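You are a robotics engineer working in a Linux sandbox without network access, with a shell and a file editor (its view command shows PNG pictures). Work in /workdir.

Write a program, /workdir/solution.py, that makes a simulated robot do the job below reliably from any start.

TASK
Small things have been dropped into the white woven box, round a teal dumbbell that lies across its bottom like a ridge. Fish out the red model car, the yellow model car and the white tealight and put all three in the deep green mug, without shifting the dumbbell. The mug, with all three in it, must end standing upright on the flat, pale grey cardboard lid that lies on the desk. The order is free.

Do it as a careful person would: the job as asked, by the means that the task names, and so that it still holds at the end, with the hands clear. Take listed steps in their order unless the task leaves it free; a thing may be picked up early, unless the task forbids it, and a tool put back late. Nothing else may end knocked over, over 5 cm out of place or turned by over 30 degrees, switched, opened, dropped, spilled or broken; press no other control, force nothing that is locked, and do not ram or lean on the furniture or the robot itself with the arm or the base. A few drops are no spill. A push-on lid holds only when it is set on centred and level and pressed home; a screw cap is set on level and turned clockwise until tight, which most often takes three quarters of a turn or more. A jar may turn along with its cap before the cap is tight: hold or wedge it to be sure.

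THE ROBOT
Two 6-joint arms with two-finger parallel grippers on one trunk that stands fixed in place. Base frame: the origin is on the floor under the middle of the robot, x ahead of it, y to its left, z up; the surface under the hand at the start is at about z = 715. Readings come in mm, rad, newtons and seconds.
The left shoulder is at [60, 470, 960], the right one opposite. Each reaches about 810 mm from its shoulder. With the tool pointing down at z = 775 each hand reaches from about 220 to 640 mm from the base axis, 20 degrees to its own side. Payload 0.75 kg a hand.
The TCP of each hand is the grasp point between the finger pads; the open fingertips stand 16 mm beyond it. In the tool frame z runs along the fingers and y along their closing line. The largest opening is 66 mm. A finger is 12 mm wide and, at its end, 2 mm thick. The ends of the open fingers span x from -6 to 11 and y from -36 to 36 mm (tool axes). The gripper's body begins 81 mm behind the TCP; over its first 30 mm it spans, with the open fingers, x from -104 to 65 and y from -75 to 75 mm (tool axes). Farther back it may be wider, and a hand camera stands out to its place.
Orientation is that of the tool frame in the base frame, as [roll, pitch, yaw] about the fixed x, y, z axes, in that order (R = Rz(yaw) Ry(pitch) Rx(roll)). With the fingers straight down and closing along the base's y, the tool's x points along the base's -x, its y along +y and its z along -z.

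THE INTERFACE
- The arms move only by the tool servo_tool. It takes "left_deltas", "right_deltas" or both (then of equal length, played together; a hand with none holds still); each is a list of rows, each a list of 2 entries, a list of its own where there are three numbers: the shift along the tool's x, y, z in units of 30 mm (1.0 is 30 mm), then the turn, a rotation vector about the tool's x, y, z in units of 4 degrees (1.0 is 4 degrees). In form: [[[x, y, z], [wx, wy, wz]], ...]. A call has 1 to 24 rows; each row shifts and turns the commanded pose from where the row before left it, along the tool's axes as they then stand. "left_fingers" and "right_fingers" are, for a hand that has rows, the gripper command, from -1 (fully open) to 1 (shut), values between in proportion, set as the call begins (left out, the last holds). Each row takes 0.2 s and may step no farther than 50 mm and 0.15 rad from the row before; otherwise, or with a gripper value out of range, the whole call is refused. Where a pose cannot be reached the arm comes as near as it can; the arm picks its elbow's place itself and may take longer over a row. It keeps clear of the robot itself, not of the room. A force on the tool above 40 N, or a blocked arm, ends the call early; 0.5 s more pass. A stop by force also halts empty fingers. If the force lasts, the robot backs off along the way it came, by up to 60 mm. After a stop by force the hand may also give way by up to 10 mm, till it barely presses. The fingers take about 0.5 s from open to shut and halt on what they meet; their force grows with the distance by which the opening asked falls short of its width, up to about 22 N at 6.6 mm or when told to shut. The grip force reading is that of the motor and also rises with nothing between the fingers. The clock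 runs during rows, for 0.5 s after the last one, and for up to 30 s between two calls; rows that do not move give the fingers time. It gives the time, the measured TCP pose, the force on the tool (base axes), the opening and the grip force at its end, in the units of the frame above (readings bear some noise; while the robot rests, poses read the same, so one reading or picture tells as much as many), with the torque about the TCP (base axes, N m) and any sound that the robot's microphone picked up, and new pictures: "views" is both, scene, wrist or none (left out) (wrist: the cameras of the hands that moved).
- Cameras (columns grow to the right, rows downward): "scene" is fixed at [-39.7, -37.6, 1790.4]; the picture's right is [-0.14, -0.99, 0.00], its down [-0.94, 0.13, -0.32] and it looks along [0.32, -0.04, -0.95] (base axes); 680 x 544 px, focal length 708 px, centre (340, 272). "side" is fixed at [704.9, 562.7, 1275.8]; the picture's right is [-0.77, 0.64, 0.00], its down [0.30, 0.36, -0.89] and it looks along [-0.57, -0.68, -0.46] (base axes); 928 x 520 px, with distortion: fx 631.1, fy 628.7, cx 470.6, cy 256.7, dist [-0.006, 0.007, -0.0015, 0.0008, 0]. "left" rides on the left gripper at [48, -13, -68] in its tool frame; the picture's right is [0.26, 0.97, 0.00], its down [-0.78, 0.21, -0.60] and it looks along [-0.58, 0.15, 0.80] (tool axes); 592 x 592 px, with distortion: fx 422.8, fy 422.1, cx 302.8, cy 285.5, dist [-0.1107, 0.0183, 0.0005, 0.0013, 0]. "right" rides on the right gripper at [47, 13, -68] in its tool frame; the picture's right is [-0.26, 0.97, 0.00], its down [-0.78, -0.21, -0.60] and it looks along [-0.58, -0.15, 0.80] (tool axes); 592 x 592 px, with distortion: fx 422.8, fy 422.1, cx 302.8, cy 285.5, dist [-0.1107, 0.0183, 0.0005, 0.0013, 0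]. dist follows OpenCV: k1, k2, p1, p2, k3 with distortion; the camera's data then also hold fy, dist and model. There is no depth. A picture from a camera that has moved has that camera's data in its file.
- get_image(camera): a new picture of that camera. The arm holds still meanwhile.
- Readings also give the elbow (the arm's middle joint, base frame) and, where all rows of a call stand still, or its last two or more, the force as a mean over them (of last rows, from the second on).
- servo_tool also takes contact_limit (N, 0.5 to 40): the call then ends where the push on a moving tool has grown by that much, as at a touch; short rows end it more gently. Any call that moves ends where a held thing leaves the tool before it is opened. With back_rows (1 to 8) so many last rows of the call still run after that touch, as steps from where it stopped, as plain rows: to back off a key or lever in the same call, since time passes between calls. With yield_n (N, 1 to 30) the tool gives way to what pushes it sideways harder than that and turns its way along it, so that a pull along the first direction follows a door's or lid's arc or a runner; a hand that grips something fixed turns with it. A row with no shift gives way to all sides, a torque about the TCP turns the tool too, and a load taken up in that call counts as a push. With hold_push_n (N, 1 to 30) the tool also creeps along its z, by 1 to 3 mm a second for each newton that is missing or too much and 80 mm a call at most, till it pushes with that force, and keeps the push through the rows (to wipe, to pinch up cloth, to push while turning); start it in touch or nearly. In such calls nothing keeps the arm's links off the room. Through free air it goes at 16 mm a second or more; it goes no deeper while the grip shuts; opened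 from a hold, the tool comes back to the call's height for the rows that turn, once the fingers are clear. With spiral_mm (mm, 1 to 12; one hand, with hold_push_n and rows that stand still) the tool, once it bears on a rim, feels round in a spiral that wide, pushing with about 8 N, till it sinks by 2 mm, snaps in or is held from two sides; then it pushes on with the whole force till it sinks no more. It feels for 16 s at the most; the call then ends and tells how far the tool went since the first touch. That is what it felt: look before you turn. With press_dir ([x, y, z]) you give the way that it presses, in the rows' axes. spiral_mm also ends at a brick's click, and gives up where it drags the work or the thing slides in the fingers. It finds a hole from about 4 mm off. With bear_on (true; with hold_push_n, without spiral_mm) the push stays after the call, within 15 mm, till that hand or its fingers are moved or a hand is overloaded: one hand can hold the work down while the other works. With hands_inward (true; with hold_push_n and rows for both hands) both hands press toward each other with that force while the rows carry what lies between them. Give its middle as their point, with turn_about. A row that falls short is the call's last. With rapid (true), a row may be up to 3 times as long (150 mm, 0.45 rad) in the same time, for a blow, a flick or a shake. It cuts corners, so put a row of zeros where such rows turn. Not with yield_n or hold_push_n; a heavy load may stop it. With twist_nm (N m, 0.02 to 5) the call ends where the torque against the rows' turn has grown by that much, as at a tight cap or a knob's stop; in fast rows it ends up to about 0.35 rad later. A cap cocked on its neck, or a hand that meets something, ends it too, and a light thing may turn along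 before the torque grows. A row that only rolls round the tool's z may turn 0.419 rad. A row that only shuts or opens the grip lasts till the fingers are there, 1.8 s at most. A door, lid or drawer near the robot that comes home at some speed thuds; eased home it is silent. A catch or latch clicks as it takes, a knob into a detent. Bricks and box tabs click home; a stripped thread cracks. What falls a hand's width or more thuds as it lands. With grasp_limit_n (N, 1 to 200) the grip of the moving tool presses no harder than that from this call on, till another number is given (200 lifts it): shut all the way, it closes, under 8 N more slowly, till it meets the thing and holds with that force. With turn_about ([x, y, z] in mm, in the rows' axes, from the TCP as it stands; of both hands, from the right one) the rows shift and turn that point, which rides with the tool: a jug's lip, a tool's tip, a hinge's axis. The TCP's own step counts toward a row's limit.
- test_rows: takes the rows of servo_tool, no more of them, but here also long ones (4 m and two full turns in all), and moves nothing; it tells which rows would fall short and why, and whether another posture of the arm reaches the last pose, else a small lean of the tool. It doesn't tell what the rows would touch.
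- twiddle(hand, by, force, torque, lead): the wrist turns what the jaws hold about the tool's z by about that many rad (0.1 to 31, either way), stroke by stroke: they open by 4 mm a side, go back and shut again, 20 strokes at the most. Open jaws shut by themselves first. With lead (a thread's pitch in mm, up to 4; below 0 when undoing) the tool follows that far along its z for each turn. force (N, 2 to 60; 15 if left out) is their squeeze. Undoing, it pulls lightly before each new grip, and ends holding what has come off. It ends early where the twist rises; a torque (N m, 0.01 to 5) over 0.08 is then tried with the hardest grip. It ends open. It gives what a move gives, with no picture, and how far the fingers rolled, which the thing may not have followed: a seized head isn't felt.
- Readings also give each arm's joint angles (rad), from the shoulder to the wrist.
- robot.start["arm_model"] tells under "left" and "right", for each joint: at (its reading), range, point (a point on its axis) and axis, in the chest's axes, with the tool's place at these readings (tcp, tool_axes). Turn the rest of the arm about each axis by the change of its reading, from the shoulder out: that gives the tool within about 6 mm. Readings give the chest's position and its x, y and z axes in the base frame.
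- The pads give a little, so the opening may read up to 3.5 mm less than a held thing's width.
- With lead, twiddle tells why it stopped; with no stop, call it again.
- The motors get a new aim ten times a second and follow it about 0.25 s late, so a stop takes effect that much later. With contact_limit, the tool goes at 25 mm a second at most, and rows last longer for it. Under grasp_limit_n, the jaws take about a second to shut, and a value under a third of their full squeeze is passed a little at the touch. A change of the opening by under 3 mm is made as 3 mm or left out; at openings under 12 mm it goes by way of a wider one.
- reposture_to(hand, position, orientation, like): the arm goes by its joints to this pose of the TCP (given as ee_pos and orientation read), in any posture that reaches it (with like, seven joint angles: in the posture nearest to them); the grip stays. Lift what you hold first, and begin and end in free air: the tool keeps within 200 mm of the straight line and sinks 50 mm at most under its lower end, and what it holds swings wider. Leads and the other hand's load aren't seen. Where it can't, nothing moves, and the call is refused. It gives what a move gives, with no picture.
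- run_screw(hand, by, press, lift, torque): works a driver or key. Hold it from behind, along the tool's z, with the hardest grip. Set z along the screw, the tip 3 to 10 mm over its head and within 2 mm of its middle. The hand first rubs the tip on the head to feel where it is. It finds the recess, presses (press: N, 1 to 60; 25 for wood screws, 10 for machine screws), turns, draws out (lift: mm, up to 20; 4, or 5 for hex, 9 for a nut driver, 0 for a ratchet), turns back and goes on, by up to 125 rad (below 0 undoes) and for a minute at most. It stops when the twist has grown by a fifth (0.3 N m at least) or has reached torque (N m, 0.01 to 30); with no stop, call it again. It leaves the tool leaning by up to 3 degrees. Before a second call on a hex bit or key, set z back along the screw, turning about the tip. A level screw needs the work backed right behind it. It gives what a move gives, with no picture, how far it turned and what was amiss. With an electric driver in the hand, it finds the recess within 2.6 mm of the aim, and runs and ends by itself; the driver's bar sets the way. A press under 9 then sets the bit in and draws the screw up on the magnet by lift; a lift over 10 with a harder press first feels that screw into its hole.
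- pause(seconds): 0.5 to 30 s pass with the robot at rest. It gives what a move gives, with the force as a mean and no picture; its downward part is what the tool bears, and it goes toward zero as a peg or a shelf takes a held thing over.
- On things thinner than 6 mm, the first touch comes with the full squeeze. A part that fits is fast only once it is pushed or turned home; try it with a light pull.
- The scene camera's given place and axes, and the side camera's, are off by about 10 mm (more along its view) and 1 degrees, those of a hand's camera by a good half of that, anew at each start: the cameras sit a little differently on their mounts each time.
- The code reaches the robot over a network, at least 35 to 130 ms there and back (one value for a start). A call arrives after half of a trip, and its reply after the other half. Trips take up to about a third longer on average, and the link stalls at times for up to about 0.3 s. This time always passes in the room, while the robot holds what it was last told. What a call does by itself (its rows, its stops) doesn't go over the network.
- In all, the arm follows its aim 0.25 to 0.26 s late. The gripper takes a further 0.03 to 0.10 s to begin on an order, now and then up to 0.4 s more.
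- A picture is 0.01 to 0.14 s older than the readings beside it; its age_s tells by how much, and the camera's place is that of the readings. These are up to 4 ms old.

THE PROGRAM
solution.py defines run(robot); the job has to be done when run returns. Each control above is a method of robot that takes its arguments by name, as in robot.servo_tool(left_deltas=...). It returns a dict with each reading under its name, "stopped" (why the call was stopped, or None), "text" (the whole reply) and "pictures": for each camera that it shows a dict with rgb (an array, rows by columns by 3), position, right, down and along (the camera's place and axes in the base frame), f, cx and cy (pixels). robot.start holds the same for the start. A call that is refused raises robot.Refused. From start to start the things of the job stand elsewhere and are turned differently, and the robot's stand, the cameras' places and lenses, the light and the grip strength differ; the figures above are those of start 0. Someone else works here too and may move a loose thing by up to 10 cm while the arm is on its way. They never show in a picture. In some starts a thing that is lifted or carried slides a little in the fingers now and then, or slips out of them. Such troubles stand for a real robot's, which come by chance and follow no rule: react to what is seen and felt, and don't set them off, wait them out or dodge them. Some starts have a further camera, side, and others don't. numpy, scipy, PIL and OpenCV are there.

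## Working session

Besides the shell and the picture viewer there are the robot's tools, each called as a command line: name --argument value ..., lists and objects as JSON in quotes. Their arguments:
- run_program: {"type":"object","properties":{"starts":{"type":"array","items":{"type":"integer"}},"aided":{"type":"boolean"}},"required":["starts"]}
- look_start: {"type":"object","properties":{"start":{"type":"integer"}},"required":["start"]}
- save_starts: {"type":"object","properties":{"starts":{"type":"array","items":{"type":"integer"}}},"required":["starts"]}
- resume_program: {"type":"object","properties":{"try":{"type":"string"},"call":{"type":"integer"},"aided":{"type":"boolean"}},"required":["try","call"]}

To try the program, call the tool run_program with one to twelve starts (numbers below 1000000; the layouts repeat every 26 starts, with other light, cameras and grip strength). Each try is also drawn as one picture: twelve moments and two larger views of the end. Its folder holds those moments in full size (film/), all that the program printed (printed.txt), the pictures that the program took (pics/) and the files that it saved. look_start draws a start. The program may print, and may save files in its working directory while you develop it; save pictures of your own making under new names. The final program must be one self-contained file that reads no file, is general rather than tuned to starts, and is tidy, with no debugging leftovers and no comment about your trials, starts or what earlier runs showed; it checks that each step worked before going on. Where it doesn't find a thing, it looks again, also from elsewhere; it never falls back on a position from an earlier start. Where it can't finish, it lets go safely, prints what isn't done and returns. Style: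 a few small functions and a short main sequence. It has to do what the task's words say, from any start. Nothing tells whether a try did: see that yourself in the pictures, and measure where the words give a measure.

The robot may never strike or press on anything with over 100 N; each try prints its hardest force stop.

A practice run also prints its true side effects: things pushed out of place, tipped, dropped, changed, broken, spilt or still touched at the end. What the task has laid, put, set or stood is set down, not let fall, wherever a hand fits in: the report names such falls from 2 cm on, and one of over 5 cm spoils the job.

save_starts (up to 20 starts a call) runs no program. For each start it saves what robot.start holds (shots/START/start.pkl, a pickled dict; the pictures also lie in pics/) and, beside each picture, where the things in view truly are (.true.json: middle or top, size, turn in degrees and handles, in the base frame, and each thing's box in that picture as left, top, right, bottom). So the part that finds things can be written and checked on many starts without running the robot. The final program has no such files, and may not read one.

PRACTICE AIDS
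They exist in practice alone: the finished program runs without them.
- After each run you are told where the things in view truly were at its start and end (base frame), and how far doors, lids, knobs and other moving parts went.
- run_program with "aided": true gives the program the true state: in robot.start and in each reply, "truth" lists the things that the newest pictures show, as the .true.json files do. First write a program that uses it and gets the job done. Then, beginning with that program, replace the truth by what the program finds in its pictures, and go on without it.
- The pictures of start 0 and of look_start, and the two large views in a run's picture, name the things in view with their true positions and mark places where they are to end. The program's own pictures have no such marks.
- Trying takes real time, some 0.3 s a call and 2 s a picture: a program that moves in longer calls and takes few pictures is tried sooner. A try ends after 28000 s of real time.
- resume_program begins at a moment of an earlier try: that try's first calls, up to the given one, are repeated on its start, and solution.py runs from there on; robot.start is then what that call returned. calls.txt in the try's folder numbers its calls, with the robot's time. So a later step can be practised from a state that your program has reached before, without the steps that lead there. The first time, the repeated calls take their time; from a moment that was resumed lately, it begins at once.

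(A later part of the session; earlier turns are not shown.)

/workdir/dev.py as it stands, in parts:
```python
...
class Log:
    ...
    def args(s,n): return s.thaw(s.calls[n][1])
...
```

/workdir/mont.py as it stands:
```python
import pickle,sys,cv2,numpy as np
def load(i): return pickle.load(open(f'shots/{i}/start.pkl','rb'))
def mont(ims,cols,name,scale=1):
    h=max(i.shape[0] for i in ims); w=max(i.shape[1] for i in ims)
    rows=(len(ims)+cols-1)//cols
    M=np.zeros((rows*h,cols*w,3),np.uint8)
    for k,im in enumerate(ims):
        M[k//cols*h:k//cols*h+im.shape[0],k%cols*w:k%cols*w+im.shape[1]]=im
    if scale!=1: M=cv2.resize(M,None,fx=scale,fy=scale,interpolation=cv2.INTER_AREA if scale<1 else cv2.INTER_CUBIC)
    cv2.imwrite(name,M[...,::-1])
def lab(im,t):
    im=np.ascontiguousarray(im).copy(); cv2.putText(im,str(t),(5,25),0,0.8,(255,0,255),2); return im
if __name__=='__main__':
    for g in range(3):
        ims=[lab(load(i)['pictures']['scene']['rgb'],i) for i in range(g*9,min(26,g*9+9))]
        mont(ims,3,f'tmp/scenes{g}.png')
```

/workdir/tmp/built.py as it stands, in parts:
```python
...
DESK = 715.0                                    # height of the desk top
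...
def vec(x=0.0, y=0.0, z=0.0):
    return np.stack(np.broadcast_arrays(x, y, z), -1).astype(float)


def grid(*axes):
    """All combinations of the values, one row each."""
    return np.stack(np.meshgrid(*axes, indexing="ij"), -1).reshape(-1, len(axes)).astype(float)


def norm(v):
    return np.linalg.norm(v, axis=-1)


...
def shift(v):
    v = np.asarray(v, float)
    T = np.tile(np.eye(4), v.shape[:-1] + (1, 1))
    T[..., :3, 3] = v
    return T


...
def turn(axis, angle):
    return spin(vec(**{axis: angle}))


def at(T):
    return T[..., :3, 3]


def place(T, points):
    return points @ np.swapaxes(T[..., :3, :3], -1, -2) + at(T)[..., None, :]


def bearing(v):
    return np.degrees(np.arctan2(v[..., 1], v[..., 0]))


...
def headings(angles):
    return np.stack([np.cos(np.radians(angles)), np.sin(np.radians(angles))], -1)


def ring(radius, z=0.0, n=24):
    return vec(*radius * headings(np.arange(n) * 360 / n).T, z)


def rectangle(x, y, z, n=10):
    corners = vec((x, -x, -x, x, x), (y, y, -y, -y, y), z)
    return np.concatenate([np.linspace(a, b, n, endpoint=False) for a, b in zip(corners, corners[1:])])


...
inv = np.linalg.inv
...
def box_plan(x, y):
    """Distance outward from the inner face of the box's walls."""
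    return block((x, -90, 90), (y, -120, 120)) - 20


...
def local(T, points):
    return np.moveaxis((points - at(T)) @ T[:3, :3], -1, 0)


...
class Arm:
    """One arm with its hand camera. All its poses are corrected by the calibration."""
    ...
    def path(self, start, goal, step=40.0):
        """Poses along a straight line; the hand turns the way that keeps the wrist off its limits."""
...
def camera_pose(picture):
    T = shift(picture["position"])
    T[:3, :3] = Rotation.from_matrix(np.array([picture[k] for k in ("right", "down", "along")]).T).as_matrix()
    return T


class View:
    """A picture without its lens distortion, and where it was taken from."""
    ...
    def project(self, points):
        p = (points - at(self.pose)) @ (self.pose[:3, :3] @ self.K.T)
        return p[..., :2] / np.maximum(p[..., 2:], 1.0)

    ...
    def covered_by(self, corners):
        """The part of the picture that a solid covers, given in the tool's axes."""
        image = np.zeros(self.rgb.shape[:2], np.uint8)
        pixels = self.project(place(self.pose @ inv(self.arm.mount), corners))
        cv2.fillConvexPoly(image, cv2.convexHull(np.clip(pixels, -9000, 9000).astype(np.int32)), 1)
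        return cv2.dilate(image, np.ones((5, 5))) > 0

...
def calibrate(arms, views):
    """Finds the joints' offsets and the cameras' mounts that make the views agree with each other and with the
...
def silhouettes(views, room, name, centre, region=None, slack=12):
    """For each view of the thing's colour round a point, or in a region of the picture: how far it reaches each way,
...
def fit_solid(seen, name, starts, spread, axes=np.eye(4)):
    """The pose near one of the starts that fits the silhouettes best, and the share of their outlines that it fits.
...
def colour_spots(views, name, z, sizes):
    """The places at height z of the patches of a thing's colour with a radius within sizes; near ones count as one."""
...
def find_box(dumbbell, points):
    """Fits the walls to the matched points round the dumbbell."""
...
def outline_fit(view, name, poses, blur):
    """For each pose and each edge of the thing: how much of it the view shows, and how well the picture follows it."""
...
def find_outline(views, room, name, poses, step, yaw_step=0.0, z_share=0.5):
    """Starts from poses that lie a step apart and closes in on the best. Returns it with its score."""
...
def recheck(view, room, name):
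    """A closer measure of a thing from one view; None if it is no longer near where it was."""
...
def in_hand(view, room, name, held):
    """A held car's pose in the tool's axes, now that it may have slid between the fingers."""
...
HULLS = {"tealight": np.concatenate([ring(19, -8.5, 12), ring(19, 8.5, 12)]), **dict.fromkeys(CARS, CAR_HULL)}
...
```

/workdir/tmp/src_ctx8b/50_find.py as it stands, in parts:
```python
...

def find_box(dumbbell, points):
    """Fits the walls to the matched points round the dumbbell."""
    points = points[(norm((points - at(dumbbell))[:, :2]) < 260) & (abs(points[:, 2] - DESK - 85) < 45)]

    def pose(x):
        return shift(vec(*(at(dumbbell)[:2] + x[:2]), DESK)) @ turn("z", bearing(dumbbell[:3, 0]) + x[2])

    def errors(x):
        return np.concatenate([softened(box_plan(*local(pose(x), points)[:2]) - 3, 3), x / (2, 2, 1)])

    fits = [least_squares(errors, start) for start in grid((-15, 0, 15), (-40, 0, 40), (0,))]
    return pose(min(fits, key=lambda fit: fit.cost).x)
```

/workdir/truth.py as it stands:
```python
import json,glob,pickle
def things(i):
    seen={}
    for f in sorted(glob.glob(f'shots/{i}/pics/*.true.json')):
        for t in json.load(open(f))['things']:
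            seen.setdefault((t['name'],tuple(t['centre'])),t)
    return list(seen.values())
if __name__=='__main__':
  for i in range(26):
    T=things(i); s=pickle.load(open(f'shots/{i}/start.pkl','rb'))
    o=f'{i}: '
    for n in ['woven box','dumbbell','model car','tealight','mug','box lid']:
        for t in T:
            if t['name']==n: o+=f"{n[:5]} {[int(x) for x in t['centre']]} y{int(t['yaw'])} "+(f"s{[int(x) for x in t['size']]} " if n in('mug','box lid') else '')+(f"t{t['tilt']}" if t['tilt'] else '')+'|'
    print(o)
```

View /workdir/runs/041_start30049/film.png

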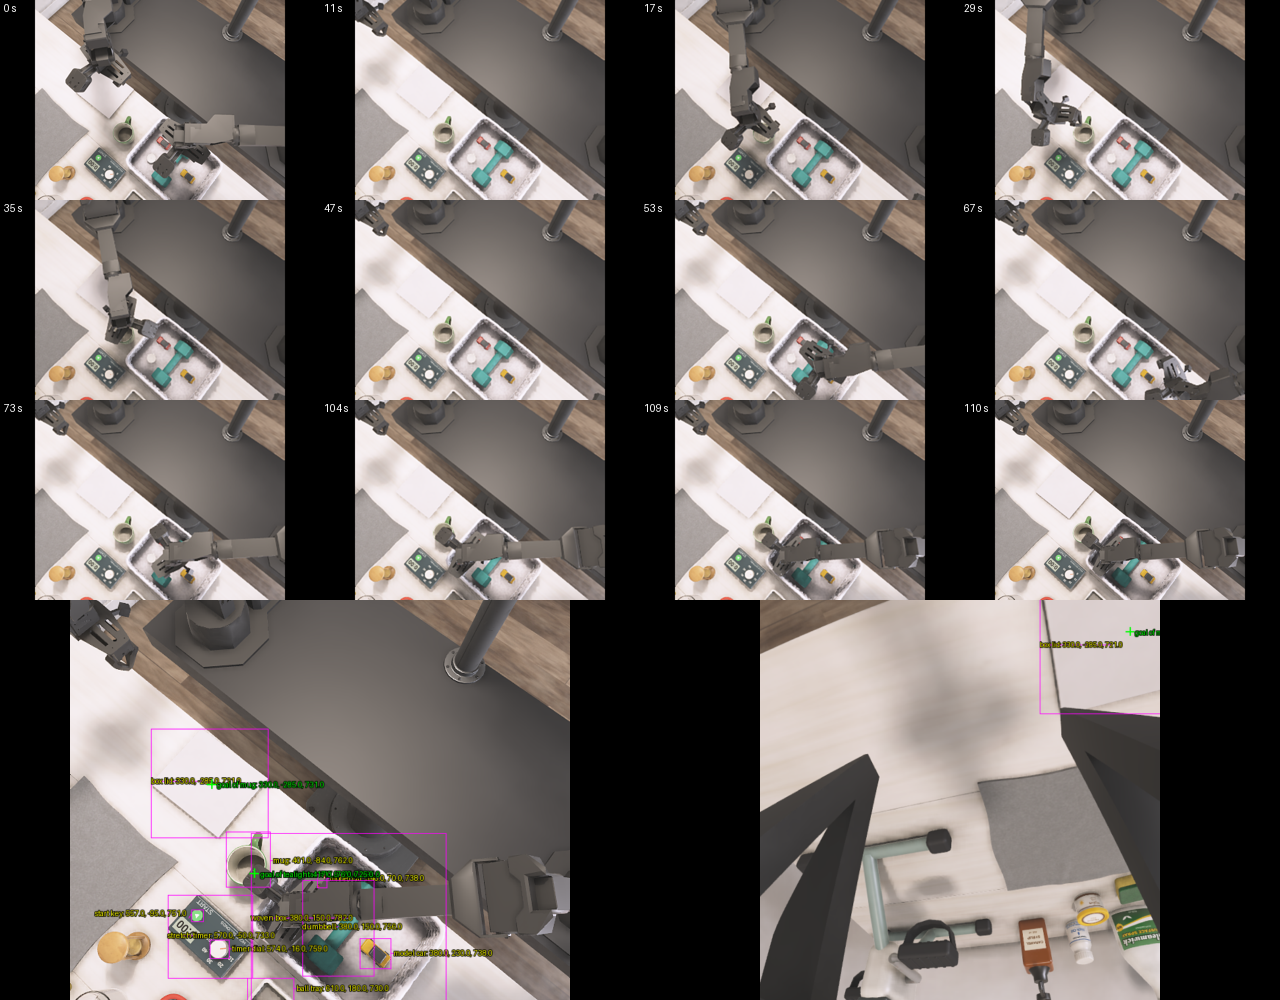

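```bash
cd /workdir && cat runs/038_start30049/pics/038_left.json | head -c 900; echo; ls shots | head -30 | tr '\n' ' '; ls tmp/*.py | tr '\n' ' '; grep -l "find_box" tmp/*.py
```

```text
{"position": [314.6, 160.5, 1129.0], "right": [0.5101, 0.8577, 0.0638], "down": [0.7549, -0.482, 0.4447], "along": [0.4122, -0.1787, -0.8934], "f": 422.8, "cx": 302.8, "cy": 285.5, "fy": 422.1, "dist": [-0.1107, 0.0183, 0.0005, 0.0013, 0], "model": "radial", "age_s": 0.127}
0 1 10 11 12 13 14 15 16 17 18 19 2 20 21 22 23 24 25 3 4 5 6 7 8 9 tmp/55_old.py tmp/70_job_old.py tmp/built.py tmp/carrypics.py tmp/depth.py tmp/drops.py tmp/drops2.py tmp/drops3.py tmp/e1.py tmp/e2.py tmp/e3.py tmp/e4.py tmp/e5.py tmp/e6.py tmp/e7.py tmp/e8.py tmp/e9.py tmp/early.py tmp/equiv.py tmp/exp1.py tmp/exp_head.py tmp/inmug.py tmp/mkresume.py tmp/mugonly.py tmp/oldb.py tmp/piles.py tmp/probe.py tmp/rakes.py tmp/sabotage.py tmp/sagt.py tmp/sagt2.py tmp/sagt3.py tmp/sagt4.py tmp/sagt5.py tmp/sagv.py tmp/sheet.py tmp/solution_clean_run023.py tmp/solution_clean_run034.py tmp/solution_clean_run038.py tmp/sub.py tmp/t1.py tmp/t10.py tmp/t11.py tmp/t12.py tmp/t13.py tmp/t14.py tmp/t15.py tmp/t16.py tmp/t2.py tmp/t20.py tmp/t21.py tmp/t22.py tmp/t22b.py tmp/t3.py tmp/t30.py tmp/t31.py tmp/t32.py tmp/t33.py tmp/t34.py tmp/t35.py tmp/t36.py tmp/t4.py tmp/t5.py tmp/t6.py tmp/t7.py tmp/t8.py tmp/t9.py tmp/70_job_old.py
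tmp/built.py
tmp/oldb.py
tmp/rakes.py
tmp/solution_clean_run023.py
tmp/solution_clean_run034.py
tmp/solution_clean_run038.py
```

```bash
cd /workdir && cat > tmp/replay.py <<'EOF'
"""offline survey of an unaided run from its pictures"""
import sys; sys.path.insert(0,'/workdir')
from dev import *
import os
from PIL import Image
def start_of(s):
    p=f'/workdir/shots/{s}/start.pkl'
    if os.path.exists(p): return pickle.load(open(p,'rb'))
    for f in glob.glob(f'/workdir/runs/*_start{s}/log.pkl'): return pickle.load(open(f,'rb'))['start']
def views_of(d,s):
    st=start_of(s); rb=types.SimpleNamespace(start=st); arms=[Arm(rb,'left'),Arm(rb,'right')]
    V=[]
    for f in sorted(glob.glob(d+'/pics/*.png')):
        n,cam=os.path.basename(f)[:-4].split('_')
        if int(n)==0 or cam not in('left','right'): continue
        p=json.load(open(f[:-4]+'.json')); p['rgb']=np.array(Image.open(f).convert('RGB'))
        a=arms[cam=='right']; T=camera_pose(p)@inv(a.nominal_mount)
        a.reply={cam+'_ee_pos':at(T),cam+'_orientation':Rotation.from_matrix(T[:3,:3]).as_euler('xyz'),cam+'_gripper_width':66.}
        v=View(p,a); v.n=int(n); V.append(v)
        if len(V)>=26: break
    return arms,V
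def survey_views(V):
    # the first run of right views, then up to 11 left ones
    R=[v for v in V if v.side=='right'][:11]; Lf=[v for v in V if v.side=='left' and v.n>R[0].n][:11]
    return R+Lf
def do(d,s):
    arms,V=views_of(d,s); V=survey_views(V)
    points,sound=calibrate(arms,V)
    own=[v for v in V if v.side=='left']; room={}
    spot=colour_spots(own,'dumbbell',DESK+45,(80,130))[0]
    starts = shift(vec(*spot[:2], DESK + 41)) @ turn("z", np.arange(0, 180, 15))
    db,_=fit_solid(silhouettes(own, room, "dumbbell", spot), "dumbbell", starts, (40, 40, 5, 1, 1, 30))
    return arms,V,points,sound,db
if __name__=='__main__':
    d=sys.argv[1]; s=int(d.split('start')[1])
    arms,V,points,sound,db=do(d,s)
    B=find_box(db,points)
    print(len(V),len(points),sound,at(db),at(B),bearing(B[:3,0]))
    pickle.dump((points,db),open('/workdir/tmp/pts.pkl','wb'))
    import matplotlib; matplotlib.use('Agg'); import matplotlib.pyplot as plt
    P=points[(norm((points - at(db))[:, :2]) < 260)]
    plt.figure(figsize=(9,9)); k=abs(P[:,2]-DESK-85)<45
    plt.scatter(P[~k,0],P[~k,1],c='lightgrey',s=6); plt.scatter(P[k,0],P[k,1],c=P[k,2],s=10); plt.colorbar()
    r=place(B,rectangle(110,140,0)); plt.plot(r[:,0],r[:,1],'r'); plt.axis('equal'); plt.savefig('/workdir/tmp/o.png',dpi=80)
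EOF
python tmp/replay.py runs/038_start30049
```

```text
22 1629 True [384.4 147.9 764.2] [406.2  81.9 715. ] 12.368137693102193Traceback (most recent call last):
  File "/workdir/tmp/replay.py", line 40, in <module>
    import matplotlib; matplotlib.use('Agg'); import matplotlib.pyplot as plt
    ^^^^^^^^^^^^^^^^^
ModuleNotFoundError: No module named 'matplotlib'
```

```bash
cd /workdir && cat > tmp/drawpts.py <<'EOF'
import sys; sys.path.insert(0,'/workdir')
from dev import *
def draw(points,db,boxes,k=1.4,n=760):
    im=np.full((n,n,3),255,np.uint8); c=at(db)
    px=lambda P:np.stack([n/2-k*(P[...,1]-c[1]),n/2-k*(P[...,0]-c[0])],-1).round().astype(np.int32)
    for B,col in boxes: cv2.polylines(im,[px(place(B,rectangle(110,140,0)))],True,col,1)
    for p in points:
        ok=abs(p[2]-DESK-85)<45
        t=np.clip((p[2]-755)/90,0,1)
        cv2.circle(im,tuple(int(x) for x in px(p)),2 if ok else 1,(int(255*(1-t)),60,int(255*t)) if ok else (190,190,190),-1)
    return im
if __name__=='__main__':
    points,db=pickle.load(open('tmp/pts.pkl','rb'))
    cv2.imwrite('tmp/o.png',draw(points,db,[(find_box(db,points),(0,0,255)),(shift([380+4,150-2,715]),(0,160,0))]))
EOF
python tmp/drawpts.py; sed -i '/import matplotlib/,$d' tmp/replay.py
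```

```text
(no output)
```

View /workdir/tmp/o.png

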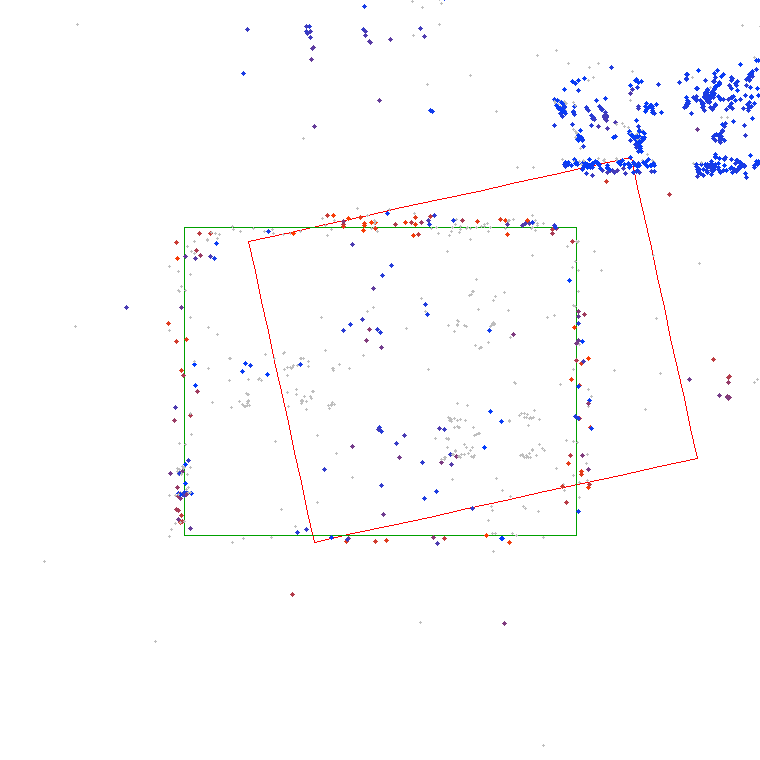

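```bash
cd /workdir && nproc && python - <<'EOF'
from dev import *
from truth import things
for s in range(26):
    st=pickle.load(open(f'shots/{s}/start.pkl','rb')); rb=types.SimpleNamespace(start=st); a=Arm(rb,'left')
    T={t['name']:t for t in things(s)}
    b,d=T['woven box'],T['dumbbell']
    print(s,at(a.mount),a.shoulder,a.links,b['centre'],b['yaw'],np.array(d['centre'])-b['centre'],d['yaw'])
EOF
ls -d runs/*/ | wc -l; ls runs/*/log.pkl | wc -l
```

```text
2
0 [ 47.3 -13.7 -68.7] [ 60.1 470.1 959.8] [305.8 300.  199.7] [330.0, 150.0, 782.0] -90.0 [  0.   0. -26.] 0.0
1 [ 47.3 -11.2 -68.8] [ 60.  469.8 959.8] [305.8 300.  199.8] [330.0, 150.0, 782.0] -90.0 [  0.   0. -26.] 0.0
2 [ 48.4 -11.9 -68.7] [ 60.  470.1 959.9] [305.9 300.  199.8] [380.0, 150.0, 782.0] -90.0 [  0.   0. -26.] 0.0
3 [ 48.3 -13.1 -68.6] [ 60.1 470.1 960. ] [305.8 300.  199.8] [380.0, 150.0, 782.0] -90.0 [  0.   0. -26.] 0.0
4 [ 46.5 -12.6 -69. ] [ 59.9 470.1 960. ] [305.9 300.  199.7] [380.0, 150.0, 782.0] -90.0 [  0.   0. -26.] 0.0
5 [ 47.9 -13.8 -68.6] [ 59.9 470.  960.2] [305.8 300.  199.8] [430.0, 200.0, 782.0] -90.0 [  0.   0. -26.] 0.0
6 [ 46.6 -12.4 -68.5] [ 60.1 469.9 960.1] [305.9 300.  199.8] [380.0, 100.0, 782.0] -90.0 [  0.   0. -26.] 0.0
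7 [ 48.4 -11.5 -68.8] [ 60.  470.1 960. ] [305.8 300.1 199.7] [380.0, 100.0, 782.0] -90.0 [  0.   0. -26.] 0.0
8 [ 48.6 -12.5 -68.7] [ 60.  469.9 960. ] [305.8 300.  199.8] [430.0, 150.0, 782.0] -90.0 [  0.   0. -26.] 0.0
9 [ 46.8 -11.6 -68.6] [ 59.9 469.9 959.9] [305.9 300.  199.7] [380.0, 200.0, 782.0] -90.0 [  0.   0. -26.] 0.0
10 [ 52.9 -13.1 -64.7] [ 60.  470.3 960. ] [305.9 300.  199.8] [380.0, 150.0, 782.0] -90.0 [  0.   0. -26.] 0.0
11 [ 48.1 -11.5 -68.8] [ 59.8 469.9 959.9] [305.8 300.  199.7] [380.0, 100.0, 782.0] -90.0 [  0.   0. -26.] 0.0
12 [ 46.4 -12.7 -68.5] [ 59.9 470.1 959.8] [305.8 299.9 199.7] [330.0, 150.0, 782.0] -90.0 [  0.   0. -26.] 0.0
13 [ 48.4 -13.3 -68.8] [ 60. 470. 960.] [305.9 300.  199.7] [380.0, 150.0, 782.0] -90.0 [  0.   0. -26.] 0.0
14 [ 46.7 -13.2 -68.8] [ 59.9 469.9 960.1] [305.8 300.  199.7] [380.0, 200.0, 782.0] -90.0 [  0.   0. -26.] 0.0
15 [ 48.5 -12.9 -68.5] [ 60.  470.  960.1] [305.8 300.  199.7] [380.0, 250.0, 782.0] -90.0 [  0.   0. -26.] 0.0
16 [ 48.4 -12.2 -68.5] [ 60.1 469.9 959.9] [305.9 300.  199.7] [430.0, 200.0, 782.0] -90.0 [  0.   0. -26.] 0.0
17 [ 47.8 -11.  -68.8] [ 60.  470.2 960.1] [305.9 300.  199.8] [330.0, 100.0, 782.0] -90.0 [  0.   0. -26.] 0.0
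18 [ 46.  -12.2 -68.9] [ 60.  470.  960.1] [305.9 300.  199.7] [380.0, 150.0, 782.0] -90.0 [  0.   0. -26.] 0.0
19 [ 48.6 -13.  -68.6] [ 60.1 469.9 960.1] [305.8 300.  199.7] [380.0, 150.0, 782.0] -90.0 [  0.   0. -26.] 0.0
20 [ 46.  -12.7 -68.7] [ 60.  470.  959.9] [305.8 300.  199.7] [430.0, 150.0, 782.0] -90.0 [  0.   0. -26.] 0.0
21 [ 48.8 -12.5 -69. ] [ 60.  470.1 959.9] [305.9 300.  199.8] [380.0, 150.0, 782.0] -90.0 [  0.   0. -26.] 0.0
22 [ 48.1 -13.8 -68.6] [ 60.1 470.  960. ] [305.8 300.  199.7] [380.0, 200.0, 782.0] -90.0 [  0.   0. -26.] 0.0
23 [ 46.4 -12.2 -68.7] [ 60.1 470.  959.9] [305.9 300.  199.7] [380.0, 100.0, 782.0] -90.0 [  0.   0. -26.] 0.0
24 [ 47.8 -11.6 -68.4] [ 60.2 470.  960.1] [305.8 300.  199.7] [330.0, 150.0, 782.0] -90.0 [  0.   0. -26.] 0.0
25 [ 48.3 -12.2 -68.9] [ 60.1 469.9 960.1] [305.8 300.  199.8] [380.0, 100.0, 782.0] -90.0 [  0.   0. -26.] 0.0
157
78
```

```bash
cd /workdir && for d in runs/*/; do if [ ! -f $d/log.pkl ] && [ $(ls $d/pics 2>/dev/null | wc -l) -gt 60 ]; then echo -n "$(basename $d) "; fi; done; echo; ls runs/*/log.pkl | cut -d/ -f2 | tr '\n' ' '; df -h /workdir | tail -1
```

```text
011_start32 011_start34 021_start177 021_start178 021_start179 021_start180 022_start1001 022_start181 022_start2002 022_start3003 022_start4004 022_start5005 022_start6006 022_start7007 022_start8019 022_start9020 023_start10011 023_start10012 023_start10013 023_start10014 023_start10015 023_start10016 023_start10017 023_start10018 023_start10019 023_start10020 023_start10022 023_start10024 029_start10025 029_start10026 029_start10027 029_start10028 029_start10029 029_start10030 029_start520031 029_start520047 029_start730031 029_start730034 029_start911117 029_start911124 034_start30030 034_start30031 034_start30032 034_start30033 034_start30034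 034_start30035 034_start30036 034_start30037 034_start30038 034_start30039 034_start30040 034_start30041 038_start30042 038_start30043 038_start30044 038_start30045 038_start30046 038_start30047 038_start30048 038_start30049 038_start30050 038_start30051 038_start30052 038_start30053 
003_start0 004_start15 005_start0 005_start20 005_start7 006_start0 006_start4 006_start8 007_start15 008_start0 008_start11 008_start15 008_start17 008_start2 008_start20 008_start4 008_start8 009_start15 009_start4 011_start27 011_start28 011_start29 011_start31 011_start33 011_start35 011_start36 011_start46 014_start53 014_start57 014_start59 014_start67 014_start69 014_start72 015_start53 015_start57 015_start59 015_start67 015_start69 015_start74 016_start53 016_start57 016_start59 016_start67 016_start69 017_start104 017_start105 017_start107 017_start109 017_start110 017_start113 017_start114 017_start116 017_start117 017_start118 018_start105 019_start105 020_start132 020_start134 020_start137 020_start138 020_start141 020_start145 020_start146 020_start147 020_start148 020_start149 024_start10024 032_start10024 032_start10027 032_start10030 032_start730031 033_start10030 033_start20021 033_start20024 033_start20033 033_start20040 033_start730031 039_start30049 /dev/vda        252G  8.9G   73G  11% /
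```

save_starts --starts '[30030,30031,30032,30033,30034,30035,30036,30037,30038,30039,30040,30041,30042,30043,30044,30045,30046,30047,30048,30050]'

```text
shots/30030: start.pkl, pics/000_scene.true.json, pics/000_right.true.json, pics/000_left.true.json, pics/000_side.true.json
shots/30031: start.pkl, pics/000_scene.true.json, pics/000_right.true.json, pics/000_left.true.json, pics/000_side.true.json
shots/30032: start.pkl, pics/000_scene.true.json, pics/000_right.true.json, pics/000_left.true.json, pics/000_side.true.json
shots/30033: start.pkl, pics/000_scene.true.json, pics/000_right.true.json, pics/000_left.true.json, pics/000_side.true.json
shots/30034: start.pkl, pics/000_scene.true.json, pics/000_right.true.json, pics/000_left.true.json, pics/000_side.true.json
shots/30035: start.pkl, pics/000_scene.true.json, pics/000_right.true.json, pics/000_left.true.json, pics/000_side.true.json
shots/30036: start.pkl, pics/000_scene.true.json, pics/000_right.true.json, pics/000_left.true.json, pics/000_side.true.json
shots/30037: start.pkl, pics/000_scene.true.json, pics/000_right.true.json, pics/000_left.true.json, pics/000_side.true.json
shots/30038: start.pkl, pics/000_scene.true.json, pics/000_right.true.json, pics/000_left.true.json, pics/000_side.true.json
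shots/30039: start.pkl, pics/000_scene.true.json, pics/000_right.true.json, pics/000_left.true.json, pics/000_side.true.json
shots/30040: start.pkl, pics/000_scene.true.json, pics/000_right.true.json, pics/000_left.true.json, pics/000_side.true.json
shots/30041: start.pkl, pics/000_scene.true.json, pics/000_right.true.json, pics/000_left.true.json, pics/000_side.true.json
shots/30042: start.pkl, pics/000_scene.true.json, pics/000_right.true.json, pics/000_left.true.json, pics/000_side.true.json
shots/30043: start.pkl, pics/000_scene.true.json, pics/000_right.true.json, pics/000_left.true.json, pics/000_side.true.json
shots/30044: start.pkl, pics/000_scene.true.json, pics/000_right.true.json, pics/000_left.true.json, pics/000_side.true.json
shots/30045: start.pkl, pics/000_scene.true.json, pics/000_right.true.json, pics/000_left.true.json, pics/000_side.true.json
shots/30046: start.pkl, pics/000_scene.true.json, pics/000_right.true.json, pics/000_left.true.json, pics/000_side.true.json
shots/30047: start.pkl, pics/000_scene.true.json, pics/000_right.true.json, pics/000_left.true.json, pics/000_side.true.json
shots/30048: start.pkl, pics/000_scene.true.json, pics/000_right.true.json, pics/000_left.true.json, pics/000_side.true.json
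shots/30050: start.pkl, pics/000_scene.true.json, pics/000_right.true.json, pics/000_left.true.json, pics/000_side.true.json
```

save_starts --starts '[30051,30052,30053,10025,10026,10028,10029,520031,520047,730034,911117,911124,10011,10012,10013,10014,10015,10016,10017,10018]'

```text
shots/30051: start.pkl, pics/000_scene.true.json, pics/000_right.true.json, pics/000_left.true.json, pics/000_side.true.json
shots/30052: start.pkl, pics/000_scene.true.json, pics/000_right.true.json, pics/000_left.true.json, pics/000_side.true.json
shots/30053: start.pkl, pics/000_scene.true.json, pics/000_right.true.json, pics/000_left.true.json, pics/000_side.true.json
shots/10025: start.pkl, pics/000_scene.true.json, pics/000_right.true.json, pics/000_left.true.json, pics/000_side.true.json
shots/10026: start.pkl, pics/000_scene.true.json, pics/000_right.true.json, pics/000_left.true.json, pics/000_side.true.json
shots/10028: start.pkl, pics/000_scene.true.json, pics/000_right.true.json, pics/000_left.true.json, pics/000_side.true.json
shots/10029: start.pkl, pics/000_scene.true.json, pics/000_right.true.json, pics/000_left.true.json, pics/000_side.true.json
shots/520031: start.pkl, pics/000_scene.true.json, pics/000_right.true.json, pics/000_left.true.json, pics/000_side.true.json
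shots/520047: start.pkl, pics/000_scene.true.json, pics/000_right.true.json, pics/000_left.true.json, pics/000_side.true.json
shots/730034: start.pkl, pics/000_scene.true.json, pics/000_right.true.json, pics/000_left.true.json, pics/000_side.true.json
shots/911117: start.pkl, pics/000_scene.true.json, pics/000_right.true.json, pics/000_left.true.json, pics/000_side.true.json
shots/911124: start.pkl, pics/000_scene.true.json, pics/000_right.true.json, pics/000_left.true.json, pics/000_side.true.json
shots/10011: start.pkl, pics/000_scene.true.json, pics/000_right.true.json, pics/000_left.true.json, pics/000_side.true.json
shots/10012: start.pkl, pics/000_scene.true.json, pics/000_right.true.json, pics/000_left.true.json, pics/000_side.true.json
shots/10013: start.pkl, pics/000_scene.true.json, pics/000_right.true.json, pics/000_left.true.json, pics/000_side.true.json
shots/10014: start.pkl, pics/000_scene.true.json, pics/000_right.true.json, pics/000_left.true.json, pics/000_side.true.json
shots/10015: start.pkl, pics/000_scene.true.json, pics/000_right.true.json, pics/000_left.true.json, pics/000_side.true.json
shots/10016: start.pkl, pics/000_scene.true.json, pics/000_right.true.json, pics/000_left.true.json, pics/000_side.true.json
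shots/10017: start.pkl, pics/000_scene.true.json, pics/000_right.true.json, pics/000_left.true.json, pics/000_side.true.json
shots/10018: start.pkl, pics/000_scene.true.json, pics/000_right.true.json, pics/000_left.true.json, pics/000_side.true.json
```

save_starts --starts '[10019,10020,10022,177,178,179,180,181,1001,2002,3003,4004,5005,6006,7007,8019,9020]'

```text
shots/10019: start.pkl, pics/000_scene.true.json, pics/000_right.true.json, pics/000_left.true.json, pics/000_side.true.json
shots/10020: start.pkl, pics/000_scene.true.json, pics/000_right.true.json, pics/000_left.true.json, pics/000_side.true.json
shots/10022: start.pkl, pics/000_scene.true.json, pics/000_right.true.json, pics/000_left.true.json, pics/000_side.true.json
shots/177: start.pkl, pics/000_scene.true.json, pics/000_right.true.json, pics/000_left.true.json, pics/000_side.true.json
shots/178: start.pkl, pics/000_scene.true.json, pics/000_right.true.json, pics/000_left.true.json, pics/000_side.true.json
shots/179: start.pkl, pics/000_scene.true.json, pics/000_right.true.json, pics/000_left.true.json, pics/000_side.true.json
shots/180: start.pkl, pics/000_scene.true.json, pics/000_right.true.json, pics/000_left.true.json, pics/000_side.true.json
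shots/181: start.pkl, pics/000_scene.true.json, pics/000_right.true.json, pics/000_left.true.json, pics/000_side.true.json
shots/1001: start.pkl, pics/000_scene.true.json, pics/000_right.true.json, pics/000_left.true.json, pics/000_side.true.json
shots/2002: start.pkl, pics/000_scene.true.json, pics/000_right.true.json, pics/000_left.true.json, pics/000_side.true.json
shots/3003: start.pkl, pics/000_scene.true.json, pics/000_right.true.json, pics/000_left.true.json, pics/000_side.true.json
shots/4004: start.pkl, pics/000_scene.true.json, pics/000_right.true.json, pics/000_left.true.json, pics/000_side.true.json
shots/5005: start.pkl, pics/000_scene.true.json, pics/000_right.true.json, pics/000_left.true.json, pics/000_side.true.json
shots/6006: start.pkl, pics/000_scene.true.json, pics/000_right.true.json, pics/000_left.true.json, pics/000_side.true.json
shots/7007: start.pkl, pics/000_scene.true.json, pics/000_right.true.json, pics/000_left.true.json, pics/000_side.true.json
shots/8019: start.pkl, pics/000_scene.true.json, pics/000_right.true.json, pics/000_left.true.json, pics/000_side.true.json
shots/9020: start.pkl, pics/000_scene.true.json, pics/000_right.true.json, pics/000_left.true.json, pics/000_side.true.json
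```

```bash
cd /workdir && cat > tmp/collect_pts.py <<'EOF'
import sys; sys.path.insert(0,'/workdir/tmp')
from replay import *
part=int(sys.argv[1]); out={}
ds=[d for d in sorted(glob.glob('/workdir/runs/*_start*')) if int(os.path.basename(d)[:3]) in (21,22,23,29,34,38)]
for d in ds[part::2]:
    s=int(d.split('start')[1])
    try:
        arms,V,points,sound,db=do(d,s)
        out[os.path.basename(d)]=dict(s=s,points=points,db=db,sound=sound,cal={a.side:(a.offsets,a.mount) for a in arms})
    except Exception as e: print(d,repr(e))
    pickle.dump(out,open(f'/workdir/tmp/pts_{part}.pkl','wb'))
EOF
export OMP_NUM_THREADS=1 OPENBLAS_NUM_THREADS=1; (python tmp/collect_pts.py 0 & sleep 3; python tmp/collect_pts.py 1; wait) 2>&1 | tail
```

```text
(no output)
```

```bash
cd /workdir && cat > tmp/boxdata.py <<'EOF'
import sys; sys.path.insert(0,'/workdir')
from dev import *
import os
from truth import things
D={}
for p in (0,1): D.update(pickle.load(open(f'/workdir/tmp/pts_{p}.pkl','rb')))
for f in sorted(glob.glob('/workdir/runs/*/log.pkl')):
    d=f.split('/')[-2]
    if int(d[:3])<14: continue
    L=pickle.load(open(f,'rb'))
    for name,a in L.get('calls',[]):
        if name=='find_box' and len(a)==2 and np.shape(a[0])==(4,4): D[d]=dict(s=int(d.split('start')[1]),db=a[0],points=a[1],sound=True); break
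for k,v in D.items():
    v['true']=np.array([t for t in things(v['s']%26) if t['name']=='woven box'][0]['centre'])
pickle.dump(D,open('/workdir/tmp/boxdata.pkl','wb')); print(len(D))
EOF
python tmp/boxdata.py; cat > tmp/boxeval.py <<'EOF'
import sys; sys.path.insert(0,'/workdir')
from dev import *
D=pickle.load(open('/workdir/tmp/boxdata.pkl','rb'))
def ev(f,show=6):
    R=[];t=time.time()
    for k,v in D.items():
        B=f(v['db'],v['points']); R.append((*(at(B)-v['true'])[:2],(bearing(B[:3,0])+90)%180-90,*(at(v['db'])-v['true'])[:2],(bearing(v['db'][:3,0])+90)%180-90))
    R=np.array(R); e=norm(R[:,:2]-R[:,3:5]); 
    print('rms box-true',np.sqrt((R[:,:3]**2).mean(0)),'db-true',np.sqrt((R[:,3:]**2).mean(0)),'box-db',np.sqrt(((R[:,:3]-R[:,3:])**2).mean(0)),'mean',R.mean(0),'t',(time.time()-t)/len(D))
    for i in np.argsort(-e)[:show]: print('  ',list(D)[i],R[i])
    return R
if __name__=='__main__': ev(find_box,14); print([k for k,v in D.items() if not v['sound']])
EOF
python tmp/boxeval.py
```

```text
111
rms box-true [4.3 7.1 1.4] db-true [3.2 2.5 0.5] box-db [2.3 6.4 1.3] mean [-0.9 -1.6 -0.1 -0.4 -0.2 -0. ] t 0.06697349290590028
   038_start30049 [ 26.2 -68.1  12.4   4.4  -2.1  -0. ]
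   039_start30049 [ 4.5 -5.3  0.4  4.  -1.  -0.4]
   029_start911117 [-0.7 -2.3  1.9 -0.3  1.5  0.8]
   023_start10024 [ 1.3 -2.7  1.7  3.6 -0.   0.1]
   017_start113 [-3.4  1.1  0.6 -3.8  4.5  0.5]
   029_start10027 [-8.4 -1.5  0.8 -5.1 -0.8  0.2]
   034_start30040 [ 9.5  2.1 -0.2  9.7  5.4  0. ]
   022_start9020 [ 0.7 -1.   0.2  1.   2.1  0.3]
   021_start177 [-9.4  3.5  1.5 -6.5  2.1  0.9]
   014_start67 [-0.3 -3.9 -0.2  1.1 -1.1 -0.2]
   029_start10025 [-0.4 -4.6 -0.2  1.7 -2.3 -0.2]
   020_start138 [ 0.2 -3.1 -1.1  1.7 -0.5 -0.5]
   038_start30045 [-1.5 -4.3 -0.1  0.8 -2.3 -0.1]
   024_start10024 [ 0.  -0.6  0.   1.1  2.1  0.6]
[]
```

```bash
cd /workdir && cat > tmp/box2.py <<'EOF'
from boxeval import *
def mk(cell,s,prior,z0=40,off=3,gain=1):
  def f(dumbbell, points, dbg=False):
    points = points[(norm((points - at(dumbbell))[:, :2]) < 260) & (points[:,2]>DESK+z0)&(points[:,2]<DESK+140)]
    points = points[np.unique(points[:, :2] // cell, axis=0, return_index=True)[1]]
    def pose(x):
        return shift(vec(*(at(dumbbell)[:2] + x[:2]), DESK)) @ turn("z", bearing(dumbbell[:3, 0]) + x[2])
    def errors(x):
        miss = box_plan(*local(pose(x), points)[:2]) - off
        return np.concatenate([gain*miss / np.hypot(miss, s), x / prior])
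    fits = [least_squares(errors, start) for start in grid((-10, 0, 10), (-45, -30, -15, 0, 15, 30, 45), (0,))]
    fits.sort(key=lambda fit: fit.cost)
    rival=[q.cost for q in fits if norm(q.x[:2]-fits[0].x[:2])>8]
    M.append((rival[0]-fits[0].cost if rival else 99, len(points), (abs(box_plan(*local(pose(fits[0].x), points)[:2]) - off)<5).sum()))
    return pose(fits[0].x)
  return f
for a in [(6,5,(5,10,1.5)),(6,5,(3,10,1)),(4,5,(3,10,1)),(10,5,(3,10,1)),(6,7,(3,10,1)),(6,5,(3,10,1),50),(6,5,(3,10,1),40,4)]:
    M=[]; print(a); ev(mk(*a),3); M=np.array(M); print('   margin',np.percentile(M[:,0],[0,5,50]),'n',np.percentile(M[:,1],[0,5,50]),'inl',np.percentile(M[:,2],[0,5,50]))
EOF
cd tmp && python box2.py
```

```text
(6, 5, (5, 10, 1.5))
rms box-true [3.5 3.  0.6] db-true [3.2 2.5 0.5] box-db [1.2 1.3 0.3] mean [-1.2 -0.8 -0.1 -0.4 -0.2 -0. ] t 0.17106196901819729
   020_start138 [-0.6 -4.3 -0.5  1.7 -0.5 -0.5]
   029_start10027 [-8.7 -1.4  0.6 -5.1 -0.8  0.2]
   014_start67 [-0.8 -4.2 -0.5  1.1 -1.1 -0.2]
   margin [99. 99. 99.] n [148.  160.5 193. ] inl [65.  72.5 92. ]
(6, 5, (3, 10, 1))
rms box-true [3.5 3.  0.5] db-true [3.2 2.5 0.5] box-db [1.  1.3 0.2] mean [-1.1 -0.8 -0.1 -0.4 -0.2 -0. ] t 0.1659623910714914
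   020_start138 [-0.4 -4.3 -0.5  1.7 -0.5 -0.5]
   014_start67 [-0.5 -4.2 -0.4  1.1 -1.1 -0.2]
   034_start30040 [ 9.4  1.9 -0.3  9.7  5.4  0. ]
   margin [99. 99. 99.] n [148.  160.5 193. ] inl [65. 72. 91.]
(4, 5, (3, 10, 1))
rms box-true [3.5 3.  0.5] db-true [3.2 2.5 0.5] box-db [1.1 1.3 0.3] mean [-1.2 -0.8 -0.1 -0.4 -0.2 -0. ] t 0.16470253145372546
   020_start138 [-0.2 -3.6 -0.7  1.7 -0.5 -0.5]
   014_start67 [-0.6 -4.  -0.3  1.1 -1.1 -0.2]
   029_start10027 [-8.4 -1.5  0.6 -5.1 -0.8  0.2]
   margin [99. 99. 99.] n [157. 178. 220.] inl [ 71.   84.5 107. ]
(10, 5, (3, 10, 1))
rms box-true [3.5 3.1 0.5] db-true [3.2 2.5 0.5] box-db [1.1 1.5 0.2] mean [-1.2 -0.9 -0.1 -0.4 -0.2 -0. ] t 0.18960663864204474
   014_start67 [-1.1 -4.6 -0.4  1.1 -1.1 -0.2]
   023_start10024 [ 2.2 -3.7  0.5  3.6 -0.   0.1]
   029_start10025 [-0.8 -5.3 -0.3  1.7 -2.3 -0.2]
   margin [99. 99. 99.] n [116.  132.5 152. ] inl [52.  53.5 67. ]
(6, 7, (3, 10, 1))
rms box-true [3.5 2.9 0.5] db-true [3.2 2.5 0.5] box-db [1.  1.3 0.2] mean [-1.2 -0.8 -0.1 -0.4 -0.2 -0. ] t 0.12363996162070884
   014_start67 [-0.9 -4.1 -0.4  1.1 -1.1 -0.2]
   020_start138 [-0.3 -3.3 -0.5  1.7 -0.5 -0.5]
   023_start10024 [ 1.8 -2.7  0.3  3.6 -0.   0.1]
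   margin [99. 99. 99.] n [148.  160.5 193. ] inl [63. 74. 92.]
(6, 5, (3, 10, 1), 50)
rms box-true [3.5 3.1 0.5] db-true [3.2 2.5 0.5] box-db [1.  1.3 0.2] mean [-1.1 -0.7 -0.1 -0.4 -0.2 -0. ] t 0.16582270785494968
   020_start138 [-0.5 -4.5 -0.5  1.7 -0.5 -0.5]
   034_start30040 [ 9.3  2.1 -0.3  9.7  5.4  0. ]
   014_start67 [-0.4 -3.9 -0.3  1.1 -1.1 -0.2]
   margin [99. 99. 99.] n [115.  127.5 159. ] inl [57.  66.5 84. ]
(6, 5, (3, 10, 1), 40, 4)
rms box-true [3.7 2.9 0.5] db-true [3.2 2.5 0.5] box-db [1.5 1.5 0.3] mean [-1.7 -1.  -0.1 -0.4 -0.2 -0. ] t 0.16575297364243516
   034_start30040 [ 9.1  1.1 -0.4  9.7  5.4  0. ]
   020_start138 [-1.1 -3.8 -0.4  1.7 -0.5 -0.5]
   032_start10024 [-0.6 -0.5  0.2  2.6  2.1  0.3]
   margin [99. 99. 99.] n [148.  160.5 193. ] inl [65. 72. 90.]
```

```bash
cd /workdir && python - <<'EOF'
import re
p='src/50_find.py'; s=open(p).read()
old=s[s.index('def find_box'):]
new='''def find_box(dumbbell, points):
    """Fits the walls to the matched points round the dumbbell. These are thinned, and far ones don't pull,
    so that a richly patterned thing beside the box can't outweigh it."""
    points = points[(norm((points - at(dumbbell))[:, :2]) < 260) & (abs(points[:, 2] - DESK - 90) < 50)]
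    points = points[np.unique(points[:, :2] // 6, axis=0, return_index=True)[1]]

    def pose(x):
        return shift(vec(*(at(dumbbell)[:2] + x[:2]), DESK)) @ turn("z", bearing(dumbbell[:3, 0]) + x[2])

    def errors(x):
        miss = box_plan(*local(pose(x), points)[:2]) - 3
        return np.concatenate([miss / np.hypot(miss, 6), x / (3, 10, 1)])

    fits = [least_squares(errors, (0, start, 0)) for start in (-40, -20, 0, 20, 40)]
    return pose(min(fits, key=lambda fit: fit.cost).x)
'''
open(p,'w').write(s.replace(old,new))
EOF
python tmp/boxeval.py | head -5
python - <<'EOF'
from dev import *
L=Log(39,30049); ims=[]
for n in (22,24):
    v,room,name=L.args(n); v.__dict__.pop('clear',None)
    held=getattr(built,L.calls[n-1][0])(*L.args(n-1))
    v.clear &= ~v.covered_by(place(held, HULLS['red car']))
    f=recheck(v,room,'mug'); im=v.rgb.copy(); im[~v.clear]//=2
    for T,c in((room['mug'],(0,255,0)),(f,(255,0,0))):
        for r in (39,34): cv2.polylines(im,[v.project(place(T,ring(r,-1.5,60))).astype(np.int32)],True,c,1)
        print(n,at(T),find_outline([v],room,'mug',shift(grid(np.arange(-4,5,2),np.arange(-4,5,2),(0,)))@T,2)[1], outline_fit(v,'mug',T[None],0.4)[0].sum())
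    ims.append(im)
cv2.imwrite('tmp/o.png',np.hstack(ims)[...,::-1])
EOF
```

```text
rms box-true [3.5 3.  0.5] db-true [3.2 2.5 0.5] box-db [1.  1.3 0.2] mean [-1.2 -0.8 -0.1 -0.4 -0.2 -0. ] t 0.03782640921102988
   020_start138 [-0.3 -3.7 -0.5  1.7 -0.5 -0.5]
   014_start67 [-0.8 -4.1 -0.4  1.1 -1.1 -0.2]
   032_start10024 [ 0.3 -0.2  0.3  2.6  2.1  0.3]
   034_start30040 [ 9.3  2.3 -0.2  9.7  5.4  0. ]
22 [422.4 -79.9 811.5] 0.6083094263025594 42.60016314532626
22 [425.6 -77.7 812.2] 0.6075847622872994 41.285729583508235
24 [422.4 -79.9 811.5] 0.4212799522927373 46.97902511774289
24 [435.  -47.2 811.9] 0.5086972965285335 25.435680671807383
```

View /workdir/tmp/o.png

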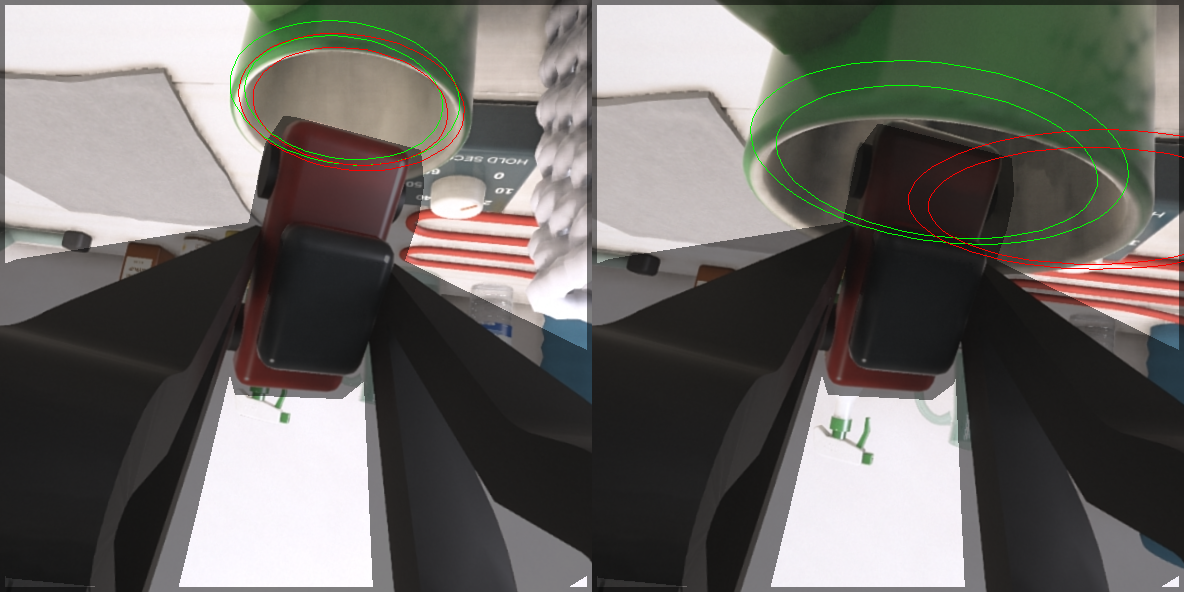

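```bash
cd /workdir && cat > tmp/mugre.py <<'EOF'
import sys; sys.path.insert(0,'/workdir')
from dev import *
rng=np.random.default_rng(0); R=[]
def near(v,room,pose,reach):
    o=np.arange(-reach,reach+1,2)
    return find_outline([v],room,'mug',shift(grid(o,o,(0,)))@pose,2)
for f in sorted(glob.glob('runs/*/log.pkl')):
    d=f.split('/')[1]; run,s=int(d[:3]),int(d.split('start')[1])
    if run<17: continue
    L=Log(run,s)
    for n,(name,a) in enumerate(L.calls):
        if name=='recheck' and a[2]=='mug':
            v,room,_=L.args(n); v.__dict__.pop('clear',None); kind='pinch'
            if L.calls[n-1][0]=='in_hand':
                b=L.args(n-1); held=built.in_hand(*b); v.clear &= ~v.covered_by(place(held,HULLS[b[2]])); kind=b[2][:3]
            if 'mug' not in v.truth: continue
            t=v.truth['mug'][0]; c=np.array(t['centre'])[:2]-19*headings(t['yaw'])
            T=room['mug']; w,sw=near(v,room,T,40); p,sp=near(v,room,T,8)
            fake=[near(v,room,shift(vec(*rng.uniform(25,70)*headings(rng.uniform(0,360))))@T,8)[1] for _ in range(3)]
            R.append((d,n,kind,norm(at(v.pose)-at(T)),norm(at(T)[:2]-c),norm(at(w)[:2]-c),sw,norm(at(p)[:2]-c),sp,*fake))
pickle.dump(R,open('tmp/mugre.pkl','wb'))
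EOF
python tmp/mugre.py; python - <<'EOF'
import pickle,numpy as np
np.set_printoptions(precision=2,suppress=True,linewidth=200)
R=pickle.load(open('/workdir/tmp/mugre.pkl','rb')); A=np.array([r[3:] for r in R]); print(len(A))
ok=A[:,1]<14
print('near score',np.percentile(A[ok,5],[0,1,5,25,50]),'fake',np.percentile(A[:,6:],[50,90,95,99,100]))
for r in R:
    if r[5]>14 or r[8]<0.45 or r[4]>14: print(r[:3],np.array(r[3:9]))
EOF
```

```text
250
near score [0.34 0.44 0.48 0.57 0.62] fake [0.2  0.35 0.4  0.49 0.57]
('017_start107', 44, 'pinch') [111.61   3.71   2.64   0.45   2.64   0.45]
('019_start105', 18, 'yel') [158.12  23.65  12.56   0.6   29.37   0.09]
('020_start145', 14, 'tea') [92.06  0.46  1.96  0.44  1.96  0.44]
('020_start149', 50, 'red') [85.11  3.51 37.75  0.55  2.09  0.57]
('020_start149', 75, 'yel') [93.94  3.51  2.49  0.34  2.49  0.34]
('033_start10030', 14, 'tea') [96.48  7.76  8.76  0.44  8.76  0.44]
('039_start30049', 24, 'red') [97.12  5.71 33.32  0.51 16.2   0.48]
('039_start30049', 29, 'red') [94.76  5.71 36.33  0.48 10.31  0.45]
('039_start30049', 34, 'red') [92.85  5.71 35.43  0.52 12.23  0.42]
('039_start30049', 39, 'red') [93.97  5.71 33.13  0.54 12.99  0.43]
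```

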